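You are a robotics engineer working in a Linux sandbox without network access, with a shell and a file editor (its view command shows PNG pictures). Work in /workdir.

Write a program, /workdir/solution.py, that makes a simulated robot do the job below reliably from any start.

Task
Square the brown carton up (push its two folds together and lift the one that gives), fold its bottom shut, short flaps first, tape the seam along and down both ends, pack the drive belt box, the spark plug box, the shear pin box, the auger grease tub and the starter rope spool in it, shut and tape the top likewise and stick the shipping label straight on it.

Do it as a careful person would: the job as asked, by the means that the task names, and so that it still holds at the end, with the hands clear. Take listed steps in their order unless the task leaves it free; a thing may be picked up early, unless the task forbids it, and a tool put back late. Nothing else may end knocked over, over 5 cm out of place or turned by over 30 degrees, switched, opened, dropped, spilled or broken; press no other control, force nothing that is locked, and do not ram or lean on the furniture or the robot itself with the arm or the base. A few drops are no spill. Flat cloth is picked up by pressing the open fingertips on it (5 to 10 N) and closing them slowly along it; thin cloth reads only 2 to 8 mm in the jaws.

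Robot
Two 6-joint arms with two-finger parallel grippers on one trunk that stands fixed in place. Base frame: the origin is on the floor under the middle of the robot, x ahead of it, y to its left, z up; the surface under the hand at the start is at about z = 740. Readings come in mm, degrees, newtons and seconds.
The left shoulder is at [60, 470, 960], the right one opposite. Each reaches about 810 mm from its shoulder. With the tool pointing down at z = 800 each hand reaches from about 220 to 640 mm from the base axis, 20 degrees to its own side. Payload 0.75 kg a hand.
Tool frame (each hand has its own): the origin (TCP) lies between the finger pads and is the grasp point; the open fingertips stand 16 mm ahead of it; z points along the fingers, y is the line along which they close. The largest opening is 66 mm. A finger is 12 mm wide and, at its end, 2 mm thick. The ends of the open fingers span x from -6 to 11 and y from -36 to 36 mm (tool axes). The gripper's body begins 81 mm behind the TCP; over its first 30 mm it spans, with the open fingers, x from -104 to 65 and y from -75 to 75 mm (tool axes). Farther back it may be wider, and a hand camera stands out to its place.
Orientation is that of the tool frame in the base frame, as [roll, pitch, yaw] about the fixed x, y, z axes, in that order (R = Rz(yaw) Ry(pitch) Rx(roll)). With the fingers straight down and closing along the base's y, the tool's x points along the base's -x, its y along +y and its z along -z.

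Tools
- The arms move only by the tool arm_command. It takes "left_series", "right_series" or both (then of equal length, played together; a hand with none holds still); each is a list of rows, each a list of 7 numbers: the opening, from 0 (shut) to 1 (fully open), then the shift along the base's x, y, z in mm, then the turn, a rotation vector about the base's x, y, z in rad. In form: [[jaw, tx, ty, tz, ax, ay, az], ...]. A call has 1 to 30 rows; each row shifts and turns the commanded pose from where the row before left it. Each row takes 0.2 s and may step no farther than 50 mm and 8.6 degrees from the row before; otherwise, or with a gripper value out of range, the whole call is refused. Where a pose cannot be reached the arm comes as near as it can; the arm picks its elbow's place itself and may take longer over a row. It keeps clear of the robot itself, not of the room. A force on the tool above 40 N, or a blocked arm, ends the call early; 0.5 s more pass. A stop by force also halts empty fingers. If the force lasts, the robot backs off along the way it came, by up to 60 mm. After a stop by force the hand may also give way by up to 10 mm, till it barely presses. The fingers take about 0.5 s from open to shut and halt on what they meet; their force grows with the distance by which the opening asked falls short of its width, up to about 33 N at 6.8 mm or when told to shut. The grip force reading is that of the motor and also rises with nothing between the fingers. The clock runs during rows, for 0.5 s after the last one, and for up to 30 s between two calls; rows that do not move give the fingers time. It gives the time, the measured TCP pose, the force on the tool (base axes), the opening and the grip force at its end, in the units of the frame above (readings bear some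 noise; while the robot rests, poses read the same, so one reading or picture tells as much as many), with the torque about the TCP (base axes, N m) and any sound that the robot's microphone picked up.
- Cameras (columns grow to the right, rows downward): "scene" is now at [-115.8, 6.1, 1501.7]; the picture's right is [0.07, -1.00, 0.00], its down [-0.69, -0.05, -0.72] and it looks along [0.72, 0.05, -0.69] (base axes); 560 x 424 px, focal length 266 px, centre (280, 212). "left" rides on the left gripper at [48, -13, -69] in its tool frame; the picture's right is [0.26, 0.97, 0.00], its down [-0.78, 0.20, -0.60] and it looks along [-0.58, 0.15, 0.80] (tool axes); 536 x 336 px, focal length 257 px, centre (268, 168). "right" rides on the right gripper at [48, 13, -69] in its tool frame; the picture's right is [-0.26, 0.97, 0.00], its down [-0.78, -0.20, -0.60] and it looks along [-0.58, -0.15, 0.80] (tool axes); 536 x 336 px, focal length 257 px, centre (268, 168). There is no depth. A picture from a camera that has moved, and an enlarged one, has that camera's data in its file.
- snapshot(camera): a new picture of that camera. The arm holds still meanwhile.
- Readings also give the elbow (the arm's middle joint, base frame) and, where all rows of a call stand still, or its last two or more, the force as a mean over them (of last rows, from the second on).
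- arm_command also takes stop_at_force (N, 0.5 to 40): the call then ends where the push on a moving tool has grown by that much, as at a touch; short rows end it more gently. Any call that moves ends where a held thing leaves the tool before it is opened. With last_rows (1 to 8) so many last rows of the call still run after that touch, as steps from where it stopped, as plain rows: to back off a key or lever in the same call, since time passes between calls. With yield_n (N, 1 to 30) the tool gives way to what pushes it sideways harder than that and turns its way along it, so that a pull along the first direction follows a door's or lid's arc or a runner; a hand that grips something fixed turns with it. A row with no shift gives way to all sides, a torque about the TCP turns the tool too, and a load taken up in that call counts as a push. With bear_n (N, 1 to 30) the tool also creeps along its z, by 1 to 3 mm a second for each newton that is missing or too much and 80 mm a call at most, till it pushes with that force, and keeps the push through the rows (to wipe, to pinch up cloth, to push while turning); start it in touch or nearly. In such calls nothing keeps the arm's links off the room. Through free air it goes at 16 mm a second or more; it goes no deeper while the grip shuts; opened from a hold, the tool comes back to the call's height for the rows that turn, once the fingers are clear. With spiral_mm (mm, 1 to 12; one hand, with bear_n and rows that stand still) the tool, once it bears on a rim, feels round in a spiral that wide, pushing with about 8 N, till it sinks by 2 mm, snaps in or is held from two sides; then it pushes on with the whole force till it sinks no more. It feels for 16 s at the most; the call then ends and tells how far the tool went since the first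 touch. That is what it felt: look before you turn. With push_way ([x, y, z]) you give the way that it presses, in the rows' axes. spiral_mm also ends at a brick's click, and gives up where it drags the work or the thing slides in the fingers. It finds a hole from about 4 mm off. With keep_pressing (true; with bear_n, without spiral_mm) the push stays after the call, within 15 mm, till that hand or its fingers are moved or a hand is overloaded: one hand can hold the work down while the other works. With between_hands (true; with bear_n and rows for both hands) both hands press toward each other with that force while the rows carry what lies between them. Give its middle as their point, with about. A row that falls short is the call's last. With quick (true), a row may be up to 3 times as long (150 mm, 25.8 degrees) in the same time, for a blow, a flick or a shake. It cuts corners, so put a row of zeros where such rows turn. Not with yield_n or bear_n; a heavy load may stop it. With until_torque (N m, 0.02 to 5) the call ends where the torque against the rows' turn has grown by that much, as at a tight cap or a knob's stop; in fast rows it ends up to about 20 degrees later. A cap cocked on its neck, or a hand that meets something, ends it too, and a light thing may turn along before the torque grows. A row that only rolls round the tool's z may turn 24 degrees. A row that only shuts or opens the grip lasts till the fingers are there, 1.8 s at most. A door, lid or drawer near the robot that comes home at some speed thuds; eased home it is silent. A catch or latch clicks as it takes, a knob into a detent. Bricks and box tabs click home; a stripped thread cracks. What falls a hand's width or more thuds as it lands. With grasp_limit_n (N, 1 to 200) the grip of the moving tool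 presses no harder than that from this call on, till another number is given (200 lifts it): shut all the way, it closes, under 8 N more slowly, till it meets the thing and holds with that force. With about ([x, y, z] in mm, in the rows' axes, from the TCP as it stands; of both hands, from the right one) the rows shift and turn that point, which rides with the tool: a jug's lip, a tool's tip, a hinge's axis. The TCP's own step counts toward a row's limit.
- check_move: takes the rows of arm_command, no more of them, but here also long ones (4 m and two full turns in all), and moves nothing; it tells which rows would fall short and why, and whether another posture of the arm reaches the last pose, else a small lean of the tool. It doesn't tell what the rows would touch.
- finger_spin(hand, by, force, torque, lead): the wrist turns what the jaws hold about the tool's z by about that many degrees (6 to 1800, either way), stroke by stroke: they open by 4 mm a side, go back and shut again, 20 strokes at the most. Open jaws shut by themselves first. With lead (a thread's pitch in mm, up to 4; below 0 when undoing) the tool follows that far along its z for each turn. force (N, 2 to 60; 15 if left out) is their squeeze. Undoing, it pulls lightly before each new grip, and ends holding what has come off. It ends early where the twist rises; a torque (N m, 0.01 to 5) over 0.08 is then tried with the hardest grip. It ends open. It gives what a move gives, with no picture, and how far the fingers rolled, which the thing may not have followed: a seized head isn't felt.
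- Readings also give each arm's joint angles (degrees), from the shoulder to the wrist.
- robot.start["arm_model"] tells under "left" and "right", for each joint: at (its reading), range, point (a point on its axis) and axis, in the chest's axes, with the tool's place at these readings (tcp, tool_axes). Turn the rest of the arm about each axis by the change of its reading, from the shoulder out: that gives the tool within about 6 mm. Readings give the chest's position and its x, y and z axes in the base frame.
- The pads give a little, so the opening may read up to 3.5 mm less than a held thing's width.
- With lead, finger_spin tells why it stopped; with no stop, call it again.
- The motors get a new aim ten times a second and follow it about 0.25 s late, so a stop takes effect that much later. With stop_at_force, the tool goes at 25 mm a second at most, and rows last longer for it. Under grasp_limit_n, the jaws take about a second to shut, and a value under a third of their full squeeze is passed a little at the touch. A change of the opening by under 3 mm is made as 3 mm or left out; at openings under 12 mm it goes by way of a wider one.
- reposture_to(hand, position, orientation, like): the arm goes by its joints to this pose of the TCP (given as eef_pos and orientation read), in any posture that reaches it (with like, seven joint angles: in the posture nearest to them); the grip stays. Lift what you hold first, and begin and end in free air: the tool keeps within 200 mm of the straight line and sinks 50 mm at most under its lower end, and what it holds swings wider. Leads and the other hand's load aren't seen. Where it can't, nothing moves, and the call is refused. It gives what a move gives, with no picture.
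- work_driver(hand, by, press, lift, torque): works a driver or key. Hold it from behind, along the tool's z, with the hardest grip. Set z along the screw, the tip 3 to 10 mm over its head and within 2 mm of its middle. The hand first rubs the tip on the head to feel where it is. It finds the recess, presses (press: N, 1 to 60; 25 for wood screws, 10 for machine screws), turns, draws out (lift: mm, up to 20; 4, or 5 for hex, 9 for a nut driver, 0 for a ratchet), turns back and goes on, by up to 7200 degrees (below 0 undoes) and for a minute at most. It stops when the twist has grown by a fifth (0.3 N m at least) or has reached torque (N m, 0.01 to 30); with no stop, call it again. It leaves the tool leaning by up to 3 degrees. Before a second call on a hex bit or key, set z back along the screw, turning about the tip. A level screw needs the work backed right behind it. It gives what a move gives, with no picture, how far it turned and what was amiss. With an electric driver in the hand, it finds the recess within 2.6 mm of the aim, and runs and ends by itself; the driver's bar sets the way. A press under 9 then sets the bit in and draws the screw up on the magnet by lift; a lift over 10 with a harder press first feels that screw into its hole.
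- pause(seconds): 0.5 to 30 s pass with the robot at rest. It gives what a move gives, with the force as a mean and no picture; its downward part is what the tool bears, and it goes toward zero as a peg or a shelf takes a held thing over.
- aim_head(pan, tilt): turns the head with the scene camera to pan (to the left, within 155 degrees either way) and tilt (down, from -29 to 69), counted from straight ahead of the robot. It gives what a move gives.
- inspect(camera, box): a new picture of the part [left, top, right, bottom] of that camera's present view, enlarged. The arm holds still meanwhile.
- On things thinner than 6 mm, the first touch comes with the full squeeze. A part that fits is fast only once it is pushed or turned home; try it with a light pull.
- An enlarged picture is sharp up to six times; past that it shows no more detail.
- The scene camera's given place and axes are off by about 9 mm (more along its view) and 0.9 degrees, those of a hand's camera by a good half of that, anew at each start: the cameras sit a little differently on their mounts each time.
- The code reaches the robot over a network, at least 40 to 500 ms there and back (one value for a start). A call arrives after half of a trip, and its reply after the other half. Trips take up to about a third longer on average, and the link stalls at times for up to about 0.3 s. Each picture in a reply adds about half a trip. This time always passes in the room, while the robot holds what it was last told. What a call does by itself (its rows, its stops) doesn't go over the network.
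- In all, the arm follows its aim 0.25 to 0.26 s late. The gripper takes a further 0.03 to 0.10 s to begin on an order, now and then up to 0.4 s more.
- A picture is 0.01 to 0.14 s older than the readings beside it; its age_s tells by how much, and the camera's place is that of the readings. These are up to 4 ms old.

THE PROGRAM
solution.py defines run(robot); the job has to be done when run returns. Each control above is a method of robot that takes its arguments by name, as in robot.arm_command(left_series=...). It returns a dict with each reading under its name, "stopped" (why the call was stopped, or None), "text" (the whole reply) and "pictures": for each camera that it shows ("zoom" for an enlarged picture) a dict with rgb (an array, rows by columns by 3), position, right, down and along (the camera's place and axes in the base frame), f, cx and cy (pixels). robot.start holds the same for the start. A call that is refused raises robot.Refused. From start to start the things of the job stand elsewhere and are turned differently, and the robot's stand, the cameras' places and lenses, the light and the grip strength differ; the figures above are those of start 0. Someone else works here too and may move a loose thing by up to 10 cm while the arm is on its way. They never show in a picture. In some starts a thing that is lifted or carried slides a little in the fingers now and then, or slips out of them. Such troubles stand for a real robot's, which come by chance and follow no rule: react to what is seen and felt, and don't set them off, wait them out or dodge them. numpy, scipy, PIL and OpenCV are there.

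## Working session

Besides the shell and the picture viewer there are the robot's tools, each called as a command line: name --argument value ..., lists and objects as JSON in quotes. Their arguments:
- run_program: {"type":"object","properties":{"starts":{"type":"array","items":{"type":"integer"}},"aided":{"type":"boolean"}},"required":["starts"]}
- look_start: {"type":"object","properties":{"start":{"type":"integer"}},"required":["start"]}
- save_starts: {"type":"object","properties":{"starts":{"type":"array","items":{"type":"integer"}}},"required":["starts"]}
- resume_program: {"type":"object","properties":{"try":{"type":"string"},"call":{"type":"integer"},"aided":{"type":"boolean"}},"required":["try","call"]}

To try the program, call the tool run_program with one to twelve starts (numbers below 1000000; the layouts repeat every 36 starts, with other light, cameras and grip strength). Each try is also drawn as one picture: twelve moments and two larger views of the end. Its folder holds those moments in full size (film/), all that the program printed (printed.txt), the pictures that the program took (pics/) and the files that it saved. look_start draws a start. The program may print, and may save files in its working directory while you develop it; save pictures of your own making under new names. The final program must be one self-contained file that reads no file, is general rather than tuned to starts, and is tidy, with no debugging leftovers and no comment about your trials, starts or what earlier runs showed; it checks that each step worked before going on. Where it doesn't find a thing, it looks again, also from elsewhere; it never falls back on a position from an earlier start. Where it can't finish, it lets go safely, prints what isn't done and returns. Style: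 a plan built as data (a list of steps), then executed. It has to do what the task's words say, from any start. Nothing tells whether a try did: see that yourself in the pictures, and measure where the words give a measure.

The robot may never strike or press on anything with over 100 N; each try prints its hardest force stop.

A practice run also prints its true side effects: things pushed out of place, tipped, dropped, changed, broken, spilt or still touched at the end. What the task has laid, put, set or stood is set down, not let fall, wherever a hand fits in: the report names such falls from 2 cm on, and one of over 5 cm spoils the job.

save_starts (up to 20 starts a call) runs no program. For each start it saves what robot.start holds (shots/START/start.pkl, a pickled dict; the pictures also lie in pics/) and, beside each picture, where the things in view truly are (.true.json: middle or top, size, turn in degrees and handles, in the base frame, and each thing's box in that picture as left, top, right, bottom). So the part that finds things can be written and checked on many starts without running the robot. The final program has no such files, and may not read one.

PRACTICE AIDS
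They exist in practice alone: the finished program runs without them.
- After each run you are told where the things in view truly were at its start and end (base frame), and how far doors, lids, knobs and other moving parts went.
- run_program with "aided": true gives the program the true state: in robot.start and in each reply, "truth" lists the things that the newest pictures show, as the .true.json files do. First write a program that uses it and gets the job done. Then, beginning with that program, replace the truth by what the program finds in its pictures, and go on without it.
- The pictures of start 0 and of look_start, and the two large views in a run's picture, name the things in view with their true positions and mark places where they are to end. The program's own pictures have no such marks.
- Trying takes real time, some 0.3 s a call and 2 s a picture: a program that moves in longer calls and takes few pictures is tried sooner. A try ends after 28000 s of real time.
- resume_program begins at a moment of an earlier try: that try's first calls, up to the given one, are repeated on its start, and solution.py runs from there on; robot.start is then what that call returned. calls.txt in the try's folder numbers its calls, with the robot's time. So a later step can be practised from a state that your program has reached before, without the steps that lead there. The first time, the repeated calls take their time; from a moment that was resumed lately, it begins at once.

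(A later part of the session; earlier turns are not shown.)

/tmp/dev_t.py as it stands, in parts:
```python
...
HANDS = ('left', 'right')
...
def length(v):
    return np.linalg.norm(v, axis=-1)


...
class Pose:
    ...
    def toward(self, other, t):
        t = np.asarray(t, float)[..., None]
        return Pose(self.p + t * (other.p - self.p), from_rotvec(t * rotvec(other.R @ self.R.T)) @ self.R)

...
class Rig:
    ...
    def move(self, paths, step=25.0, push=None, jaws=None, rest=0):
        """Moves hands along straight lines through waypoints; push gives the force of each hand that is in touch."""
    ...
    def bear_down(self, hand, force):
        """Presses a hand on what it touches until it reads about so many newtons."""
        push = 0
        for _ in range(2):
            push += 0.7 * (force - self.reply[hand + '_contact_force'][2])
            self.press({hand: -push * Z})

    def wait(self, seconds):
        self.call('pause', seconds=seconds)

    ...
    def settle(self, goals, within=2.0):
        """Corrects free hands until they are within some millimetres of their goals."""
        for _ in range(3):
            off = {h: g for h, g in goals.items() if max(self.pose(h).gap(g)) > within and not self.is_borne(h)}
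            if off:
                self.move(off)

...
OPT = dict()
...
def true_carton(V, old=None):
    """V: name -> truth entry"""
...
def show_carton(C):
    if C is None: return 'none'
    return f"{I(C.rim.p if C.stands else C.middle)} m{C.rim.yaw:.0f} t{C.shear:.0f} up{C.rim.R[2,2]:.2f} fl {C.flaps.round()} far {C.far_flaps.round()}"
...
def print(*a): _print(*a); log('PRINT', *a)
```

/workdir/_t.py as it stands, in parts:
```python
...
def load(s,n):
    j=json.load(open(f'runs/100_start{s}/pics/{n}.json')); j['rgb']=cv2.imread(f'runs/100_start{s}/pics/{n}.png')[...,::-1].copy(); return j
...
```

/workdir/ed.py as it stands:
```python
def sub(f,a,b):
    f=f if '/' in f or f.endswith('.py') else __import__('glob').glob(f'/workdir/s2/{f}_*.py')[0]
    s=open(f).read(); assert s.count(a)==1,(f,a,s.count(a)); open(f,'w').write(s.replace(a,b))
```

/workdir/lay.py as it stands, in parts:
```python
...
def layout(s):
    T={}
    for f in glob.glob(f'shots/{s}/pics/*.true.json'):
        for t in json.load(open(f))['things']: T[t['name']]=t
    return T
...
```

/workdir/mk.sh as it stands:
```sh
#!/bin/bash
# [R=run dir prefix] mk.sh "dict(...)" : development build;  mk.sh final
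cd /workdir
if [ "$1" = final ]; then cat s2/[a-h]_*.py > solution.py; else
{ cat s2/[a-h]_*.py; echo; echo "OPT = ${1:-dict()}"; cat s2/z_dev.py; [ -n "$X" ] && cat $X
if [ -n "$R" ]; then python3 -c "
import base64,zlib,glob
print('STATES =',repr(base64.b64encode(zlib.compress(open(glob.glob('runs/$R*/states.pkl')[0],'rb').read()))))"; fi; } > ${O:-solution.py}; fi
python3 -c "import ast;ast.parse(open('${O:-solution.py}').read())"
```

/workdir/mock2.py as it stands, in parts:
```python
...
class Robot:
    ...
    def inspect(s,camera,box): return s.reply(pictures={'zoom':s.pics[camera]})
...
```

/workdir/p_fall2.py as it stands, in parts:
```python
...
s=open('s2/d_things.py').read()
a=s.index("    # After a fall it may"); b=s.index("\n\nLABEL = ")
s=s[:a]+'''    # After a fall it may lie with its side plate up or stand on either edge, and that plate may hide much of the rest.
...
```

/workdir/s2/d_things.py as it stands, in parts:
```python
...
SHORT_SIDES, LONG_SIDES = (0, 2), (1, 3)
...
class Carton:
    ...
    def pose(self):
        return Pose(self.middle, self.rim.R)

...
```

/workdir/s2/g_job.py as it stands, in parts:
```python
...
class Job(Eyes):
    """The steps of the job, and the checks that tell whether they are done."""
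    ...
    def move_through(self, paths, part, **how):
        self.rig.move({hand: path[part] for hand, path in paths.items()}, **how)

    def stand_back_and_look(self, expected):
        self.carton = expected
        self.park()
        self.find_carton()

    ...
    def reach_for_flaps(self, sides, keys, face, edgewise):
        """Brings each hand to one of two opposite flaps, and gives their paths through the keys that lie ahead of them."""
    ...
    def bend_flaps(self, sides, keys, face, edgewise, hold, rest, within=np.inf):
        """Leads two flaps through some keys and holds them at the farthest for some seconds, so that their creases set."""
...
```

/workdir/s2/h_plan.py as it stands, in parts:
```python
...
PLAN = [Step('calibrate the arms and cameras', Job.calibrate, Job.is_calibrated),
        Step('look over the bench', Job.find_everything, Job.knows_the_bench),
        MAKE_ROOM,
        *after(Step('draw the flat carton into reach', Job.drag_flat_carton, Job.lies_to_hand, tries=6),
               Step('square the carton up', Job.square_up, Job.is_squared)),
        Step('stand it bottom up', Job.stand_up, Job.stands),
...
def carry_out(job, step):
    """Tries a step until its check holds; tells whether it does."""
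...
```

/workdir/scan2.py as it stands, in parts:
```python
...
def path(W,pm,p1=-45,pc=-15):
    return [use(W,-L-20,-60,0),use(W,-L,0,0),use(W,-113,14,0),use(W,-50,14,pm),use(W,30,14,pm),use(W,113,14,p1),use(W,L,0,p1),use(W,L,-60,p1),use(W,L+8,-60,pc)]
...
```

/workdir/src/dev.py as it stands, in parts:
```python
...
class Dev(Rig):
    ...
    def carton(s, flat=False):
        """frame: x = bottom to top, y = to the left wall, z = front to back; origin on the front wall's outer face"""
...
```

run_program --starts '[278,245,247,248]'

```text
start 278: the program ran to its end; ended at 1243 s after 652 calls; force stops 0; side effects: none; picture: runs/106_start278/film.png
truly, at the start (base frame, mm): drive belt box middle [525.0, 167.0, 753.0], turned -12.0 degrees; brown carton inside top [306.0, -40.0, 818.0], turned -92.0 degrees; spark plug box middle [422.0, 324.0, 752.0], turned -43.0 degrees; shear pin box middle [408.0, 175.0, 754.0], turned -139.0 degrees; auger grease tub middle [280.0, 129.0, 758.0], turned 131.0 degrees; starter rope spool middle [618.0, 288.0, 755.0], turned 146.0 degrees; shipping label middle [645.0, -336.0, 815.0], turned -121.0 degrees; brown carton back wall middle [347.0, -191.0, 751.0], turned to 178.0 degrees (shut 90.0, open 0.0); brown carton back bottom flap middle [258.0, -189.0, 751.0], turned to 0.0 degrees (shut 90.0, open 0.0); brown carton left wall middle [352.0, -6.0, 748.0], turned to 2.0 degrees (shut 90.0, open 0.0); brown carton front bottom flap middle [262.0, -39.0, 742.0], turned to 0.0 degrees (shut 90.0, open 0.0); brown carton back top flap middle [436.0, -193.0, 751.0], turned to 0.0 degrees (shut 90.0, open 0.0); brown carton left bottom flap middle [267.0, -4.0, 748.0], turned to 0.0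 degrees (shut 90.0, open 0.0); brown carton front top flap middle [440.0, -44.0, 742.0], turned to 0.0 degrees (shut 90.0, open 0.0); brown carton left top flap middle [437.0, -8.0, 748.0], turned to 0.0 degrees (shut 90.0, open 0.0); red tape gun middle [417.0, -419.0, 769.0], turned 16.0 degrees
truly, at the end (base frame, mm): brown carton middle [359.0, -141.0, 792.0], turned 156.0 degrees; starter rope spool middle [306.0, -74.0, 762.0], turned 138.0 degrees; shipping label middle [398.0, -40.0, 845.0], turned -114.0 degrees; red tape gun middle [424.0, -413.0, 769.0], turned 18.0 degrees; brown carton front top flap middle [374.0, -106.0, 843.0], turned to 90.1 degrees (shut 90.0, open 0.0); brown carton left top flap middle [454.0, -101.0, 839.0], turned to 90.0 degrees (shut 90.0, open 0.0); label feeder middle [668.0, -349.0, 777.0], turned -121.0 degrees; brown carton left wall middle [490.0, -116.0, 792.0], turned to 87.9 degrees (shut 90.0, open 0.0)
truly, parts that move: brown carton back wall turns from 90 (shut) to 0 (open) degrees: 178 at the start, 45 to 178 on the way, 92.1 at the end; brown carton back bottom flap turns from 90 (shut) to 0 (open) degrees: 0 at the start, -39.3 to 90.3 on the way, 90 at the end; brown carton left wall turns from 90 (shut) to 0 (open) degrees: 2 at the start, 2 to 135 on the way, 87.9 at the end; brown carton front bottom flap turns from 90 (shut) to 0 (open) degrees: 0 at the start, -41.7 to 90.3 on the way, 90 at the end; brown carton back top flap turns from 90 (shut) to 0 (open) degrees: 0 at the start, -38.3 to 90.3 on the way, 90.3 at the end; brown carton left bottom flap turns from 90 (shut) to 0 (open) degrees: 0 at the start, 0 to 146.2 on the way, 89.7 at the end; brown carton front top flap turns from 90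 (shut) to 0 (open) degrees: 0 at the start, -39.3 to 90.3 on the way, 90.1 at the end; brown carton left top flap turns from 90 (shut) to 0 (open) degrees: 0 at the start, 0 to 144.8 on the way, 90 at the end
Trouble as I pack the shear pin box: the shear pin box has slipped out.
The carton is packed, taped and labelled.

start 245: the program ran to its end; ended at 1456 s after 655 calls; force stops 0; side effects: none; picture: runs/106_start245/film.png
truly, at the start (base frame, mm): brown carton middle [385.0, -47.0, 742.0], turned -71.0 degrees; drive belt box middle [589.0, 135.0, 753.0], turned -164.0 degrees; brown carton inside top [342.0, -62.0, 818.0], turned -71.0 degrees; spark plug box middle [311.0, 331.0, 752.0], turned -145.0 degrees; shear pin box middle [362.0, 189.0, 754.0], turned -124.0 degrees; auger grease tub middle [470.0, 240.0, 758.0], turned 97.0 degrees; starter rope spool middle [574.0, -25.0, 755.0], turned 66.0 degrees; shipping label middle [551.0, -355.0, 815.0], turned -100.0 degrees; brown carton front bottom flap middle [301.0, -76.0, 742.0], turned to 0.0 degrees (shut 90.0, open 0.0); brown carton left bottom flap middle [293.0, -41.0, 748.0], turned to 0.0 degrees (shut 90.0, open 0.0); brown carton back bottom flap middle [349.0, -218.0, 751.0], turned to 0.0 degrees (shut 90.0, open 0.0); brown carton left wall middle [373.0, -14.0, 748.0], turned to 2.0 degrees (shut 90.0, open 0.0); brown carton back wall middle [433.0, -189.0, 751.0], turned to 178.0 degrees (shut 90.0, open 0.0); brown carton left top flap middle [454.0, 13.0, 748.0], turned to 0.0 degrees (shut 90.0, open 0.0); brown carton front top flap middle [469.0, -19.0, 742.0], turned to 0.0 degrees (shut 90.0, open 0.0); brown carton back top flap middle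 [517.0, -161.0, 751.0], turned to 0.0 degrees (shut 90.0, open 0.0)
truly, at the end (base frame, mm): brown carton middle [353.0, -140.0, 792.0], turned 154.0 degrees; starter rope spool middle [304.0, -68.0, 762.0], turned 178.0 degrees; shipping label middle [394.0, -40.0, 845.0], turned -116.0 degrees; red tape gun middle [407.0, -543.0, 769.0], turned 12.0 degrees; label feeder middle [576.0, -359.0, 777.0], turned -100.0 degrees; brown carton front top flap middle [370.0, -106.0, 843.0], turned to 90.1 degrees (shut 90.0, open 0.0); brown carton left top flap middle [450.0, -103.0, 839.0], turned to 90.0 degrees (shut 90.0, open 0.0); brown carton left wall middle [485.0, -118.0, 792.0], turned to 87.9 degrees (shut 90.0, open 0.0)
truly, parts that move: brown carton front bottom flap turns from 90 (shut) to 0 (open) degrees: 0 at the start, -43.1 to 90.3 on the way, 90 at the end; brown carton left bottom flap turns from 90 (shut) to 0 (open) degrees: 0 at the start, 0 to 146.1 on the way, 89.7 at the end; brown carton back bottom flap turns from 90 (shut) to 0 (open) degrees: 0 at the start, -38.3 to 90.3 on the way, 90 at the end; brown carton left wall turns from 90 (shut) to 0 (open) degrees: 2 at the start, 2 to 135 on the way, 87.9 at the end; brown carton back wall turns from 90 (shut) to 0 (open) degrees: 178 at the start, 45 to 178 on the way, 92.1 at the end; brown carton left top flap turns from 90 (shut) to 0 (open) degrees: 0 at the start, 0 to 143.5 on the way, 90 at the end; brown carton front top flap turns from 90 (shut) to 0 (open) degrees: 0 at the start, -39 to 90.3 on the way, 90.1 at the end; brown carton back top flap turns from 90 (shut) to 0 (open) degrees: 0 at the start, -37.8 to 90.3 on the way, 90.3 at the end
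The carton is packed, taped and labelled.

start 247: the program ran to its end; ended at 1392 s after 651 calls; force stops 0; side effects: none; picture: runs/106_start247/film.png
truly, at the start (base frame, mm): drive belt box middle [596.0, 231.0, 753.0], turned 85.0 degrees; brown carton inside top [335.0, -70.0, 818.0], turned -2.0 degrees; spark plug box middle [263.0, 361.0, 752.0], turned -37.0 degrees; shear pin box middle [247.0, 209.0, 754.0], turned -67.0 degrees; auger grease tub middle [434.0, 257.0, 758.0], turned -63.0 degrees; starter rope spool middle [429.0, 355.0, 755.0], turned 158.0 degrees; shipping label middle [508.0, -265.0, 815.0], turned -77.0 degrees; brown carton left bottom flap middle [299.0, -109.0, 748.0], turned to 0.0 degrees (shut 90.0, open 0.0); brown carton front bottom flap middle [334.0, -114.0, 742.0], turned to 0.0 degrees (shut 90.0, open 0.0); brown carton left wall middle [301.0, -24.0, 748.0], turned to 2.0 degrees (shut 90.0, open 0.0); brown carton back bottom flap middle [483.0, -119.0, 751.0], turned to 0.0 degrees (shut 90.0, open 0.0); brown carton back wall middle [486.0, -30.0, 751.0], turned to 178.0 degrees (shut 90.0, open 0.0); brown carton left top flap middle [304.0, 61.0, 748.0], turned to 0.0 degrees (shut 90.0, open 0.0); brown carton front top flap middle [339.0, 63.0, 742.0], turned to 0.0 degrees (shut 90.0, open 0.0); brown carton back top flap middle [489.0, 59.0, 751.0], turned to 0.0 degrees (shut 90.0, open 0.0); label feeder middle [533.0, -259.0, 777.0], turned -77.0 degrees
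truly, at the end (base frame, mm): brown carton middle [354.0, -141.0, 792.0], turned 155.0 degrees; starter rope spool middle [303.0, -70.0, 762.0], turned 154.0 degrees; shipping label middle [392.0, -43.0, 845.0], turned -115.0 degrees; red tape gun middle [432.0, -459.0, 769.0], turned 15.0 degrees; label feeder middle [533.0, -259.0, 777.0], turned -77.0 degrees; brown carton front top flap middle [369.0, -106.0, 843.0], turned to 90.1 degrees (shut 90.0, open 0.0); brown carton left top flap middle [450.0, -102.0, 839.0], turned to 90.0 degrees (shut 90.0, open 0.0); brown carton left wall middle [485.0, -116.0, 792.0], turned to 88.0 degrees (shut 90.0, open 0.0)
truly, parts that move: brown carton left bottom flap turns from 90 (shut) to 0 (open) degrees: 0 at the start, 0 to 143.3 on the way, 89.7 at the end; brown carton front bottom flap turns from 90 (shut) to 0 (open) degrees: 0 at the start, -41 to 90.3 on the way, 90 at the end; brown carton left wall turns from 90 (shut) to 0 (open) degrees: 2 at the start, 2 to 135 on the way, 88 at the end; brown carton back bottom flap turns from 90 (shut) to 0 (open) degrees: 0 at the start, -41.1 to 90.3 on the way, 90 at the end; brown carton back wall turns from 90 (shut) to 0 (open) degrees: 178 at the start, 45 to 178 on the way, 92 at the end; brown carton left top flap turns from 90 (shut) to 0 (open) degrees: 0 at the start, 0 to 143.4 on the way, 90 at the end; brown carton front top flap turns from 90 (shut) to 0 (open) degrees: 0 at the start, -37.4 to 90.3 on the way, 90.1 at the end; brown carton back top flap turns from 90 (shut) to 0 (open) degrees: 0 at the start, -37.7 to 90.3 on the way, 90.3 at the end
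The carton is packed, taped and labelled.

start 248: the program ran to its end; ended at 1149 s after 590 calls; force stops 0; side effects: none; picture: runs/106_start248/film.png
truly, at the start (base frame, mm): brown carton middle [419.0, 74.0, 742.0], turned -78.0 degrees; drive belt box middle [540.0, 347.0, 753.0], turned 165.0 degrees; brown carton inside top [376.0, 64.0, 818.0], turned -78.0 degrees; spark plug box middle [261.0, 371.0, 752.0], turned 17.0 degrees; shear pin box middle [270.0, 267.0, 754.0], turned 174.0 degrees; auger grease tub middle [283.0, 198.0, 758.0], turned -79.0 degrees; starter rope spool middle [562.0, 153.0, 755.0], turned -74.0 degrees; shipping label middle [460.0, -314.0, 815.0], turned -80.0 degrees; brown carton back bottom flap middle [364.0, -92.0, 751.0], turned to 0.0 degrees (shut 90.0, open 0.0); brown carton front bottom flap middle [332.0, 55.0, 742.0], turned to 0.0 degrees (shut 90.0, open 0.0); brown carton left bottom flap middle [329.0, 90.0, 748.0], turned to 0.0 degrees (shut 90.0, open 0.0); brown carton back wall middle [451.0, -73.0, 751.0], turned to 178.0 degrees (shut 90.0, open 0.0); brown carton left wall middle [412.0, 108.0, 748.0], turned to 2.0 degrees (shut 90.0, open 0.0); brown carton left top flap middle [495.0, 126.0, 748.0], turned to 0.0 degrees (shut 90.0, open 0.0); brown carton back top flap middle [538.0, -54.0, 751.0], turned to 0.0 degrees (shut 90.0, open 0.0); brown carton front top flap middle [506.0, 93.0, 742.0], turned to 0.0 degrees (shut 90.0, open 0.0)
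truly, at the end (base frame, mm): brown carton middle [443.0, 96.0, 792.0], turned 145.0 degrees; drive belt box middle [542.0, 163.0, 760.0], turned -37.0 degrees; starter rope spool middle [406.0, 177.0, 762.0], turned 49.0 degrees; shipping label middle [460.0, -314.0, 815.0], turned -80.0 degrees; red tape gun middle [403.0, -512.0, 769.0], turned 20.0 degrees; brown carton right top flap middle [425.0, 203.0, 840.0], turned to 88.1 degrees (shut 90.0, open 0.0); label feeder middle [486.0, -310.0, 777.0], turned -80.0 degrees; brown carton right wall middle [394.0, 224.0, 792.0], turned to 88.4 degrees (shut 90.0, open 0.0); brown carton back top flap middle [512.0, 202.0, 869.0], turned to 47.3 degrees (shut 90.0, open 0.0); brown carton back wall middle [528.0, 225.0, 792.0], turned to 91.6 degrees (shut 90.0, open 0.0); brown carton front top flap middle [444.0, 98.0, 881.0], turned to 2.6 degrees (shut 90.0, open 0.0); brown carton left top flap middle [545.0, 118.0, 842.0], turned to 85.3 degrees (shut 90.0, open 0.0)
truly, parts that move: brown carton back bottom flap turns from 90 (shut) to 0 (open) degrees: 0 at the start, -38 to 90.3 on the way, 90 at the end; brown carton front bottom flap turns from 90 (shut) to 0 (open) degrees: 0 at the start, -41.2 to 90.3 on the way, 90 at the end; brown carton left bottom flap turns from 90 (shut) to 0 (open) degrees: 0 at the start, 0 to 141.5 on the way, 89.7 at the end; brown carton back wall turns from 90 (shut) to 0 (open) degrees: 178 at the start, 45 to 178 on the way, 91.6 at the end; brown carton left wall turns from 90 (shut) to 0 (open) degrees: 2 at the start, 2 to 135 on the way, 88.4 at the end; brown carton left top flap turns from 90 (shut) to 0 (open) degrees: 0 at the start, 0 to 145.2 on the way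, 85.3 at the end; brown carton back top flap turns from 90 (shut) to 0 (open) degrees: 0 at the start, -40.6 to 81.6 on the way, 47.3 at the end; brown carton front top flap turns from 90 (shut) to 0 (open) degrees: 0 at the start, -38.5 to 3.3 on the way, 2.6 at the end
Trouble as I pack the spark plug box: the spark plug box seems to have been moved.
Not done: fold the long top flaps; see that the tape gun lies ready; slide the carton into reach to start taping its top; take the tape gun; tape the top from one end; slide the carton into reach to finish taping its top; tape the top to the other end; put the tape gun back; slide the carton into reach to label it; take the label; lay the label on the carton; press the label on
```

```bash
cd /workdir; python3 - <<'EOF'
import glob
from PIL import Image, ImageDraw
d='runs/106_start248/pics/'
fs=sorted(glob.glob(d+'*_zoom.png'),key=lambda f:int(f.split('/')[-1].split('_')[0]))
import json
fs=[f for f in fs if json.load(open(f[:-3]+'json'))['f']>900][-15:]
fs=fs[:9]+fs[-3:]
W=Image.new('RGB',(480*4,364*3))
for i,f in enumerate(fs):
    im=Image.open(f).convert('RGB').resize((480,364)); ImageDraw.Draw(im).text((2,2),f[-12:],fill=(255,0,255)); W.paste(im,(480*(i%4),364*(i//4)))
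W.save('/tmp/a.png')
EOF
tail -62 runs/106_start248/calls.txt | awk '{printf "%s:%s:%s ", $1,$2,substr($4,1,3)}'; grep -n "def fit" -B2 -A32 s2/c_sight.py | sed -n '/class CartonLikeness/,$p' | head -5; sed -n '/class CartonLikeness/,$p' s2/c_sight.py | tail -42
```

```text
529:983.4:arm 530:984.3:arm 531:985.2:arm 532:987.9:arm 533:989.1:arm 534:990.2:arm 535:991.5:arm 536:993.2:arm 537:996.7:arm 538:1000.0:arm 539:1000.1:ins 540:1001.5:ins 541:1008.5:arm 542:1009.5:arm 543:1010.4:arm 544:1011.5:arm 545:1011.7:ins 546:1016.9:arm 547:1017.8:arm 548:1018.7:arm 549:1019.5:arm 550:1029.2:pau 551:1032.3:arm 552:1039.1:arm 553:1039.3:ins 554:1046.2:arm 555:1047.1:arm 556:1047.3:ins 557:1052.6:arm 558:1058.3:pau 559:1060.8:arm 560:1065.8:arm 561:1066.0:ins 562:1067.4:ins 563:1073.8:arm 564:1074.7:arm 565:1074.9:ins 566:1079.6:arm 567:1085.2:pau 568:1087.7:arm 569:1092.5:arm 570:1092.6:ins 571:1094.0:ins 572:1100.6:arm 573:1100.8:ins 574:1105.5:arm 575:1111.2:pau 576:1113.9:arm 577:1118.6:arm 578:1118.8:ins 579:1120.1:ins 580:1126.7:arm 581:1127.6:arm 582:1128.5:arm 583:1129.4:arm 584:1129.6:ins 585:1134.1:arm 586:1139.7:pau 587:1142.2:arm 588:1146.9:arm 589:1147.1:ins 590:1148.5:ins             return None
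        view.place = self.swung(view, own, reach)
        for search in (9, 4):
            found = self.matches(*wood_grain(view, self.bare), search)
            if found is None:
                return None
            rays, (points, weights) = view.rays(view.pixels(found[0])), found[1:]
            change = least_squares(lambda c: np.r_[misses(nudged(view.place, c), rays, points, weights).ravel(), c / 30],
                                   np.zeros(6), loss='cauchy', f_scale=0.5).x
            view.place = nudged(view.place, change)
        good = length(misses(view.place, rays, points, weights)) < 1.0
        if good.sum() < max(15, 0.6 * len(good)):
            return None
        return rays[good], (points[good] - self.place.p) @ self.place.R, weights[good]


def misses(place, rays, points, weights):
    return np.einsum('nij,nj->ni', weights, (on_level(place, rays) - points)[:, :2])


# How far the joints, a hand camera's mount (twice) and the scene camera may be from what is given for them.
ARM_DOUBT = vec(1.5, 1.5, 1.5, 3, 3, 3, 4, 4, 6, 0.5, 0.5, 0.5)
DOUBT = np.r_[ARM_DOUBT, ARM_DOUBT, 7, 7, 18, 0.9, 0.9, 0.9]


def calibrate(ties, scene):
    """Joint offsets and camera mounts of both arms, and the scene camera's error, that make the ties agree."""
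    def tie_misses(x):
        for hand, joints, mount, rays, scene_rays, weights in ties:
            own = x[12 * HANDS.index(hand):][:12]
            place = nudged(forward(hand, joints + own[:6]) @ mount, own[6:])
            yield misses(place, rays, on_level(nudged(scene, x[24:]), scene_rays), weights).ravel()

    def residuals(x):
        return np.concatenate([x / DOUBT] + [m * t / np.sqrt(len(m) + 60) for m, t in zip(tie_misses(x), trust)])

    x = np.zeros(30)
    for _ in range(5):
        spread = np.array([np.sqrt(np.mean(m ** 2)) for m in tie_misses(x)])
        trust = 5 / np.median(spread) / (1 + (spread / np.median(spread) / 2) ** 2)
        x = least_squares(residuals, x, x_scale=DOUBT, max_nfev=3).x
    return x
```

View /tmp/a.png

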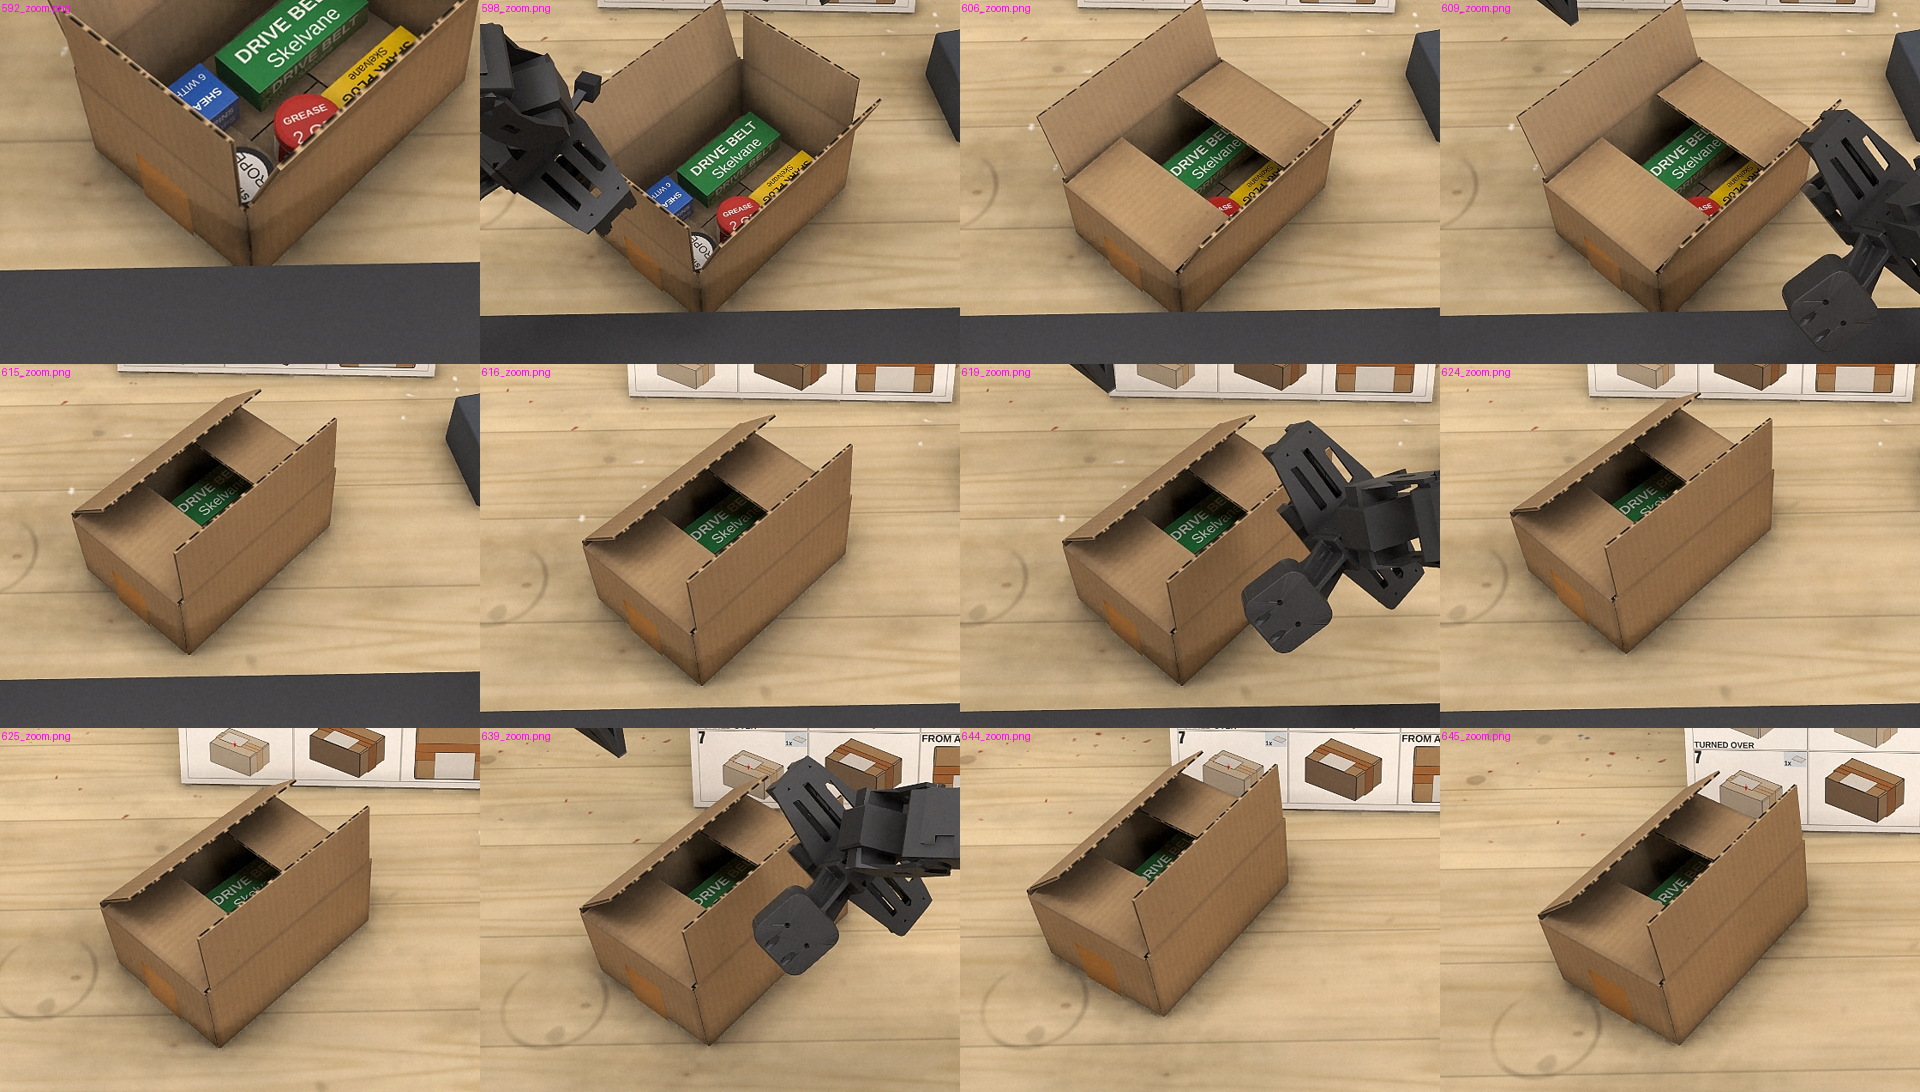

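```bash
cd /workdir; cat > _e.py <<'EOF'
from ed import sub
sub('g', '''    def bend_flaps(self, sides, keys, face, edgewise, hold, rest, within=np.inf):
        """Leads two flaps through some keys and holds them at the farthest for some seconds, so that their creases set."""
''', '''    def bend_flaps(self, sides, keys, face, edgewise, hold, rest, within=np.inf, leader=None):
        """Leads two flaps through some keys and holds them at the farthest for some seconds, so that their creases set.

        A leading hand goes first, and bears down on its flap while the other follows.
        """
''')
sub('g', '''        self.move_through(paths, slice(1, farthest), step=12)
''', '''        if leader:
            self.rig.move({leader: paths[leader][1:farthest]}, step=12)
            self.rig.bear_down(leader, 18)
        self.rig.move({hand: path[1:farthest] for hand, path in paths.items() if hand != leader}, step=12)
''')
sub('g', '''        """If they have caught on the edge of a short flap, they are spread again and the short ones creased farther."""
        if -9 < self.carton.flaps[list(LONG_SIDES)].max() < 30:
''', '''        """They can catch on the edges of the short flaps.

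        If one has caught, the other is pressed flat first, which holds the short flaps down; if both have, they are spread
        again and the short ones are creased farther.
        """
        angle, hand = max(zip(self.carton.flaps[[3, 1]], HANDS))
        if -9 < angle < 28:
''')
sub('g', '''self.bend_flaps((3, 1), keys, 1, False, 5, 53)''', '''self.bend_flaps((3, 1), keys, 1, False, 5, 53, leader=hand if angle >= 28 else None)''')
EOF
python3 _e.py; awk 'length>126' s2/[a-h]_*.py
cat > x_jam.py <<'EOF'
def experiment(job):
    mode = OPT['modes'][int(round(job.feeder.pose.p[0])) % 1] if 'MOCK' in globals() else min(OPT['by'], key=lambda k: length(job.feeder.pose.p[:2] - k[1]))[0]
    fold = next(s for s in PLAN if s.title == 'fold the long bottom flaps')
    def truth(): return show_carton(true_carton(job.rig.now)) if 'MOCK' not in globals() else ''
    def crease(a, b):
        def keys(angle): return [(0, 60, 15), (35, 58, 15), (70, 55, 15), (100, 55, 15), (120, 55, 8), (angle, 55, 3), (110, 50, 5), (90, 45, 15), (20, 100, 15)]
        paths, angles = job.reach_for_flaps(SHORT_SIDES, keys(max(a, b)), 1, True)
        k = int(np.argmax(angles))
        for h, x in zip(HANDS, (a, b)): paths[h][k] = paths[h][k - 1].toward(paths[h][k], (x - 120) / (max(a, b) - 120))
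        job.carton.flaps[list(SHORT_SIDES)] = 84
        job.move_through(paths, slice(1, k + 1), step=12); job.rig.settle({h: p[k] for h, p in paths.items()}, 2.5); job.rig.wait(9)
        job.move_through(paths, slice(k + 1, None), step=15); job.stand_back_and_look(job.carton)
    crease(*mode)
    print('MODE', mode, job.carton.flaps, truth())
    m = Job.fold_long_flaps
    def wrapper(s):
        try: m(s)
        finally: print('FOLD', job.carton.flaps, truth())
    if 'MOCK' in globals(): job.carton.flaps[[3, 1]] = OPT['fl']
    print('DONE', carry_out(job, fold._replace(do=wrapper)))
EOF
(X=x_jam.py OPT="dict(until='fold the short bottom flaps down',modes=[(147,134)],fl=(47,3))" timeout 100 python3 mock2.py 25 > /tmp/m1.txt 2>&1 &  X=x_jam.py OPT="dict(until='fold the short bottom flaps down',modes=[(134,147)],fl=(3,47))" timeout 100 python3 mock2.py 28 > /tmp/m2.txt 2>&1; wait); cat /tmp/m1.txt /tmp/m2.txt
for d in /tmp/mock/*/; do n=$(basename $d); t=$(grep "== .* fold the short bottom flaps in" $d/log.txt | tail -1 | sed 's/.* t\([0-9]*\) real.*/\1/'); echo "$t $n"; done | sort -n | head -6; python3 - <<'EOF'
from lay import layout
import inspect
print(inspect.getsource(layout)[:500])
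EOF
```

```text
-- 25
MODE (147, 134) [ 84. -17.  84. -17.] 
FOLD [84. 53. 84. 53.] 
DONE True
   sim 285 real 8
-- 28
MODE (134, 147) [ 84. -17.  84. -17.] 
FOLD [84. 53. 84. 53.] 
DONE True
   sim 291 real 10
 f0
 f1
 s
 t
189 25
192 10
def layout(s):
    T={}
    for f in glob.glob(f'shots/{s}/pics/*.true.json'):
        for t in json.load(open(f))['things']: T[t['name']]=t
    return T
```

```bash
cd /workdir; P=$(python3 -c "
from lay import layout
print([(m, tuple(layout(s)['shipping label']['centre'][:2])) for m,s in (((147,135),25),((134,147),10),((131,131),28),((149,139),32))])"); echo $P; X=x_jam.py ./mk.sh "dict(until='fold the short bottom flaps down',by=$P)"
```

```text
[((147, 135), (581.0, -237.0)), ((134, 147), (571.0, -274.0)), ((131, 131), (474.0, -314.0)), ((149, 139), (460.0, -314.0))]
```

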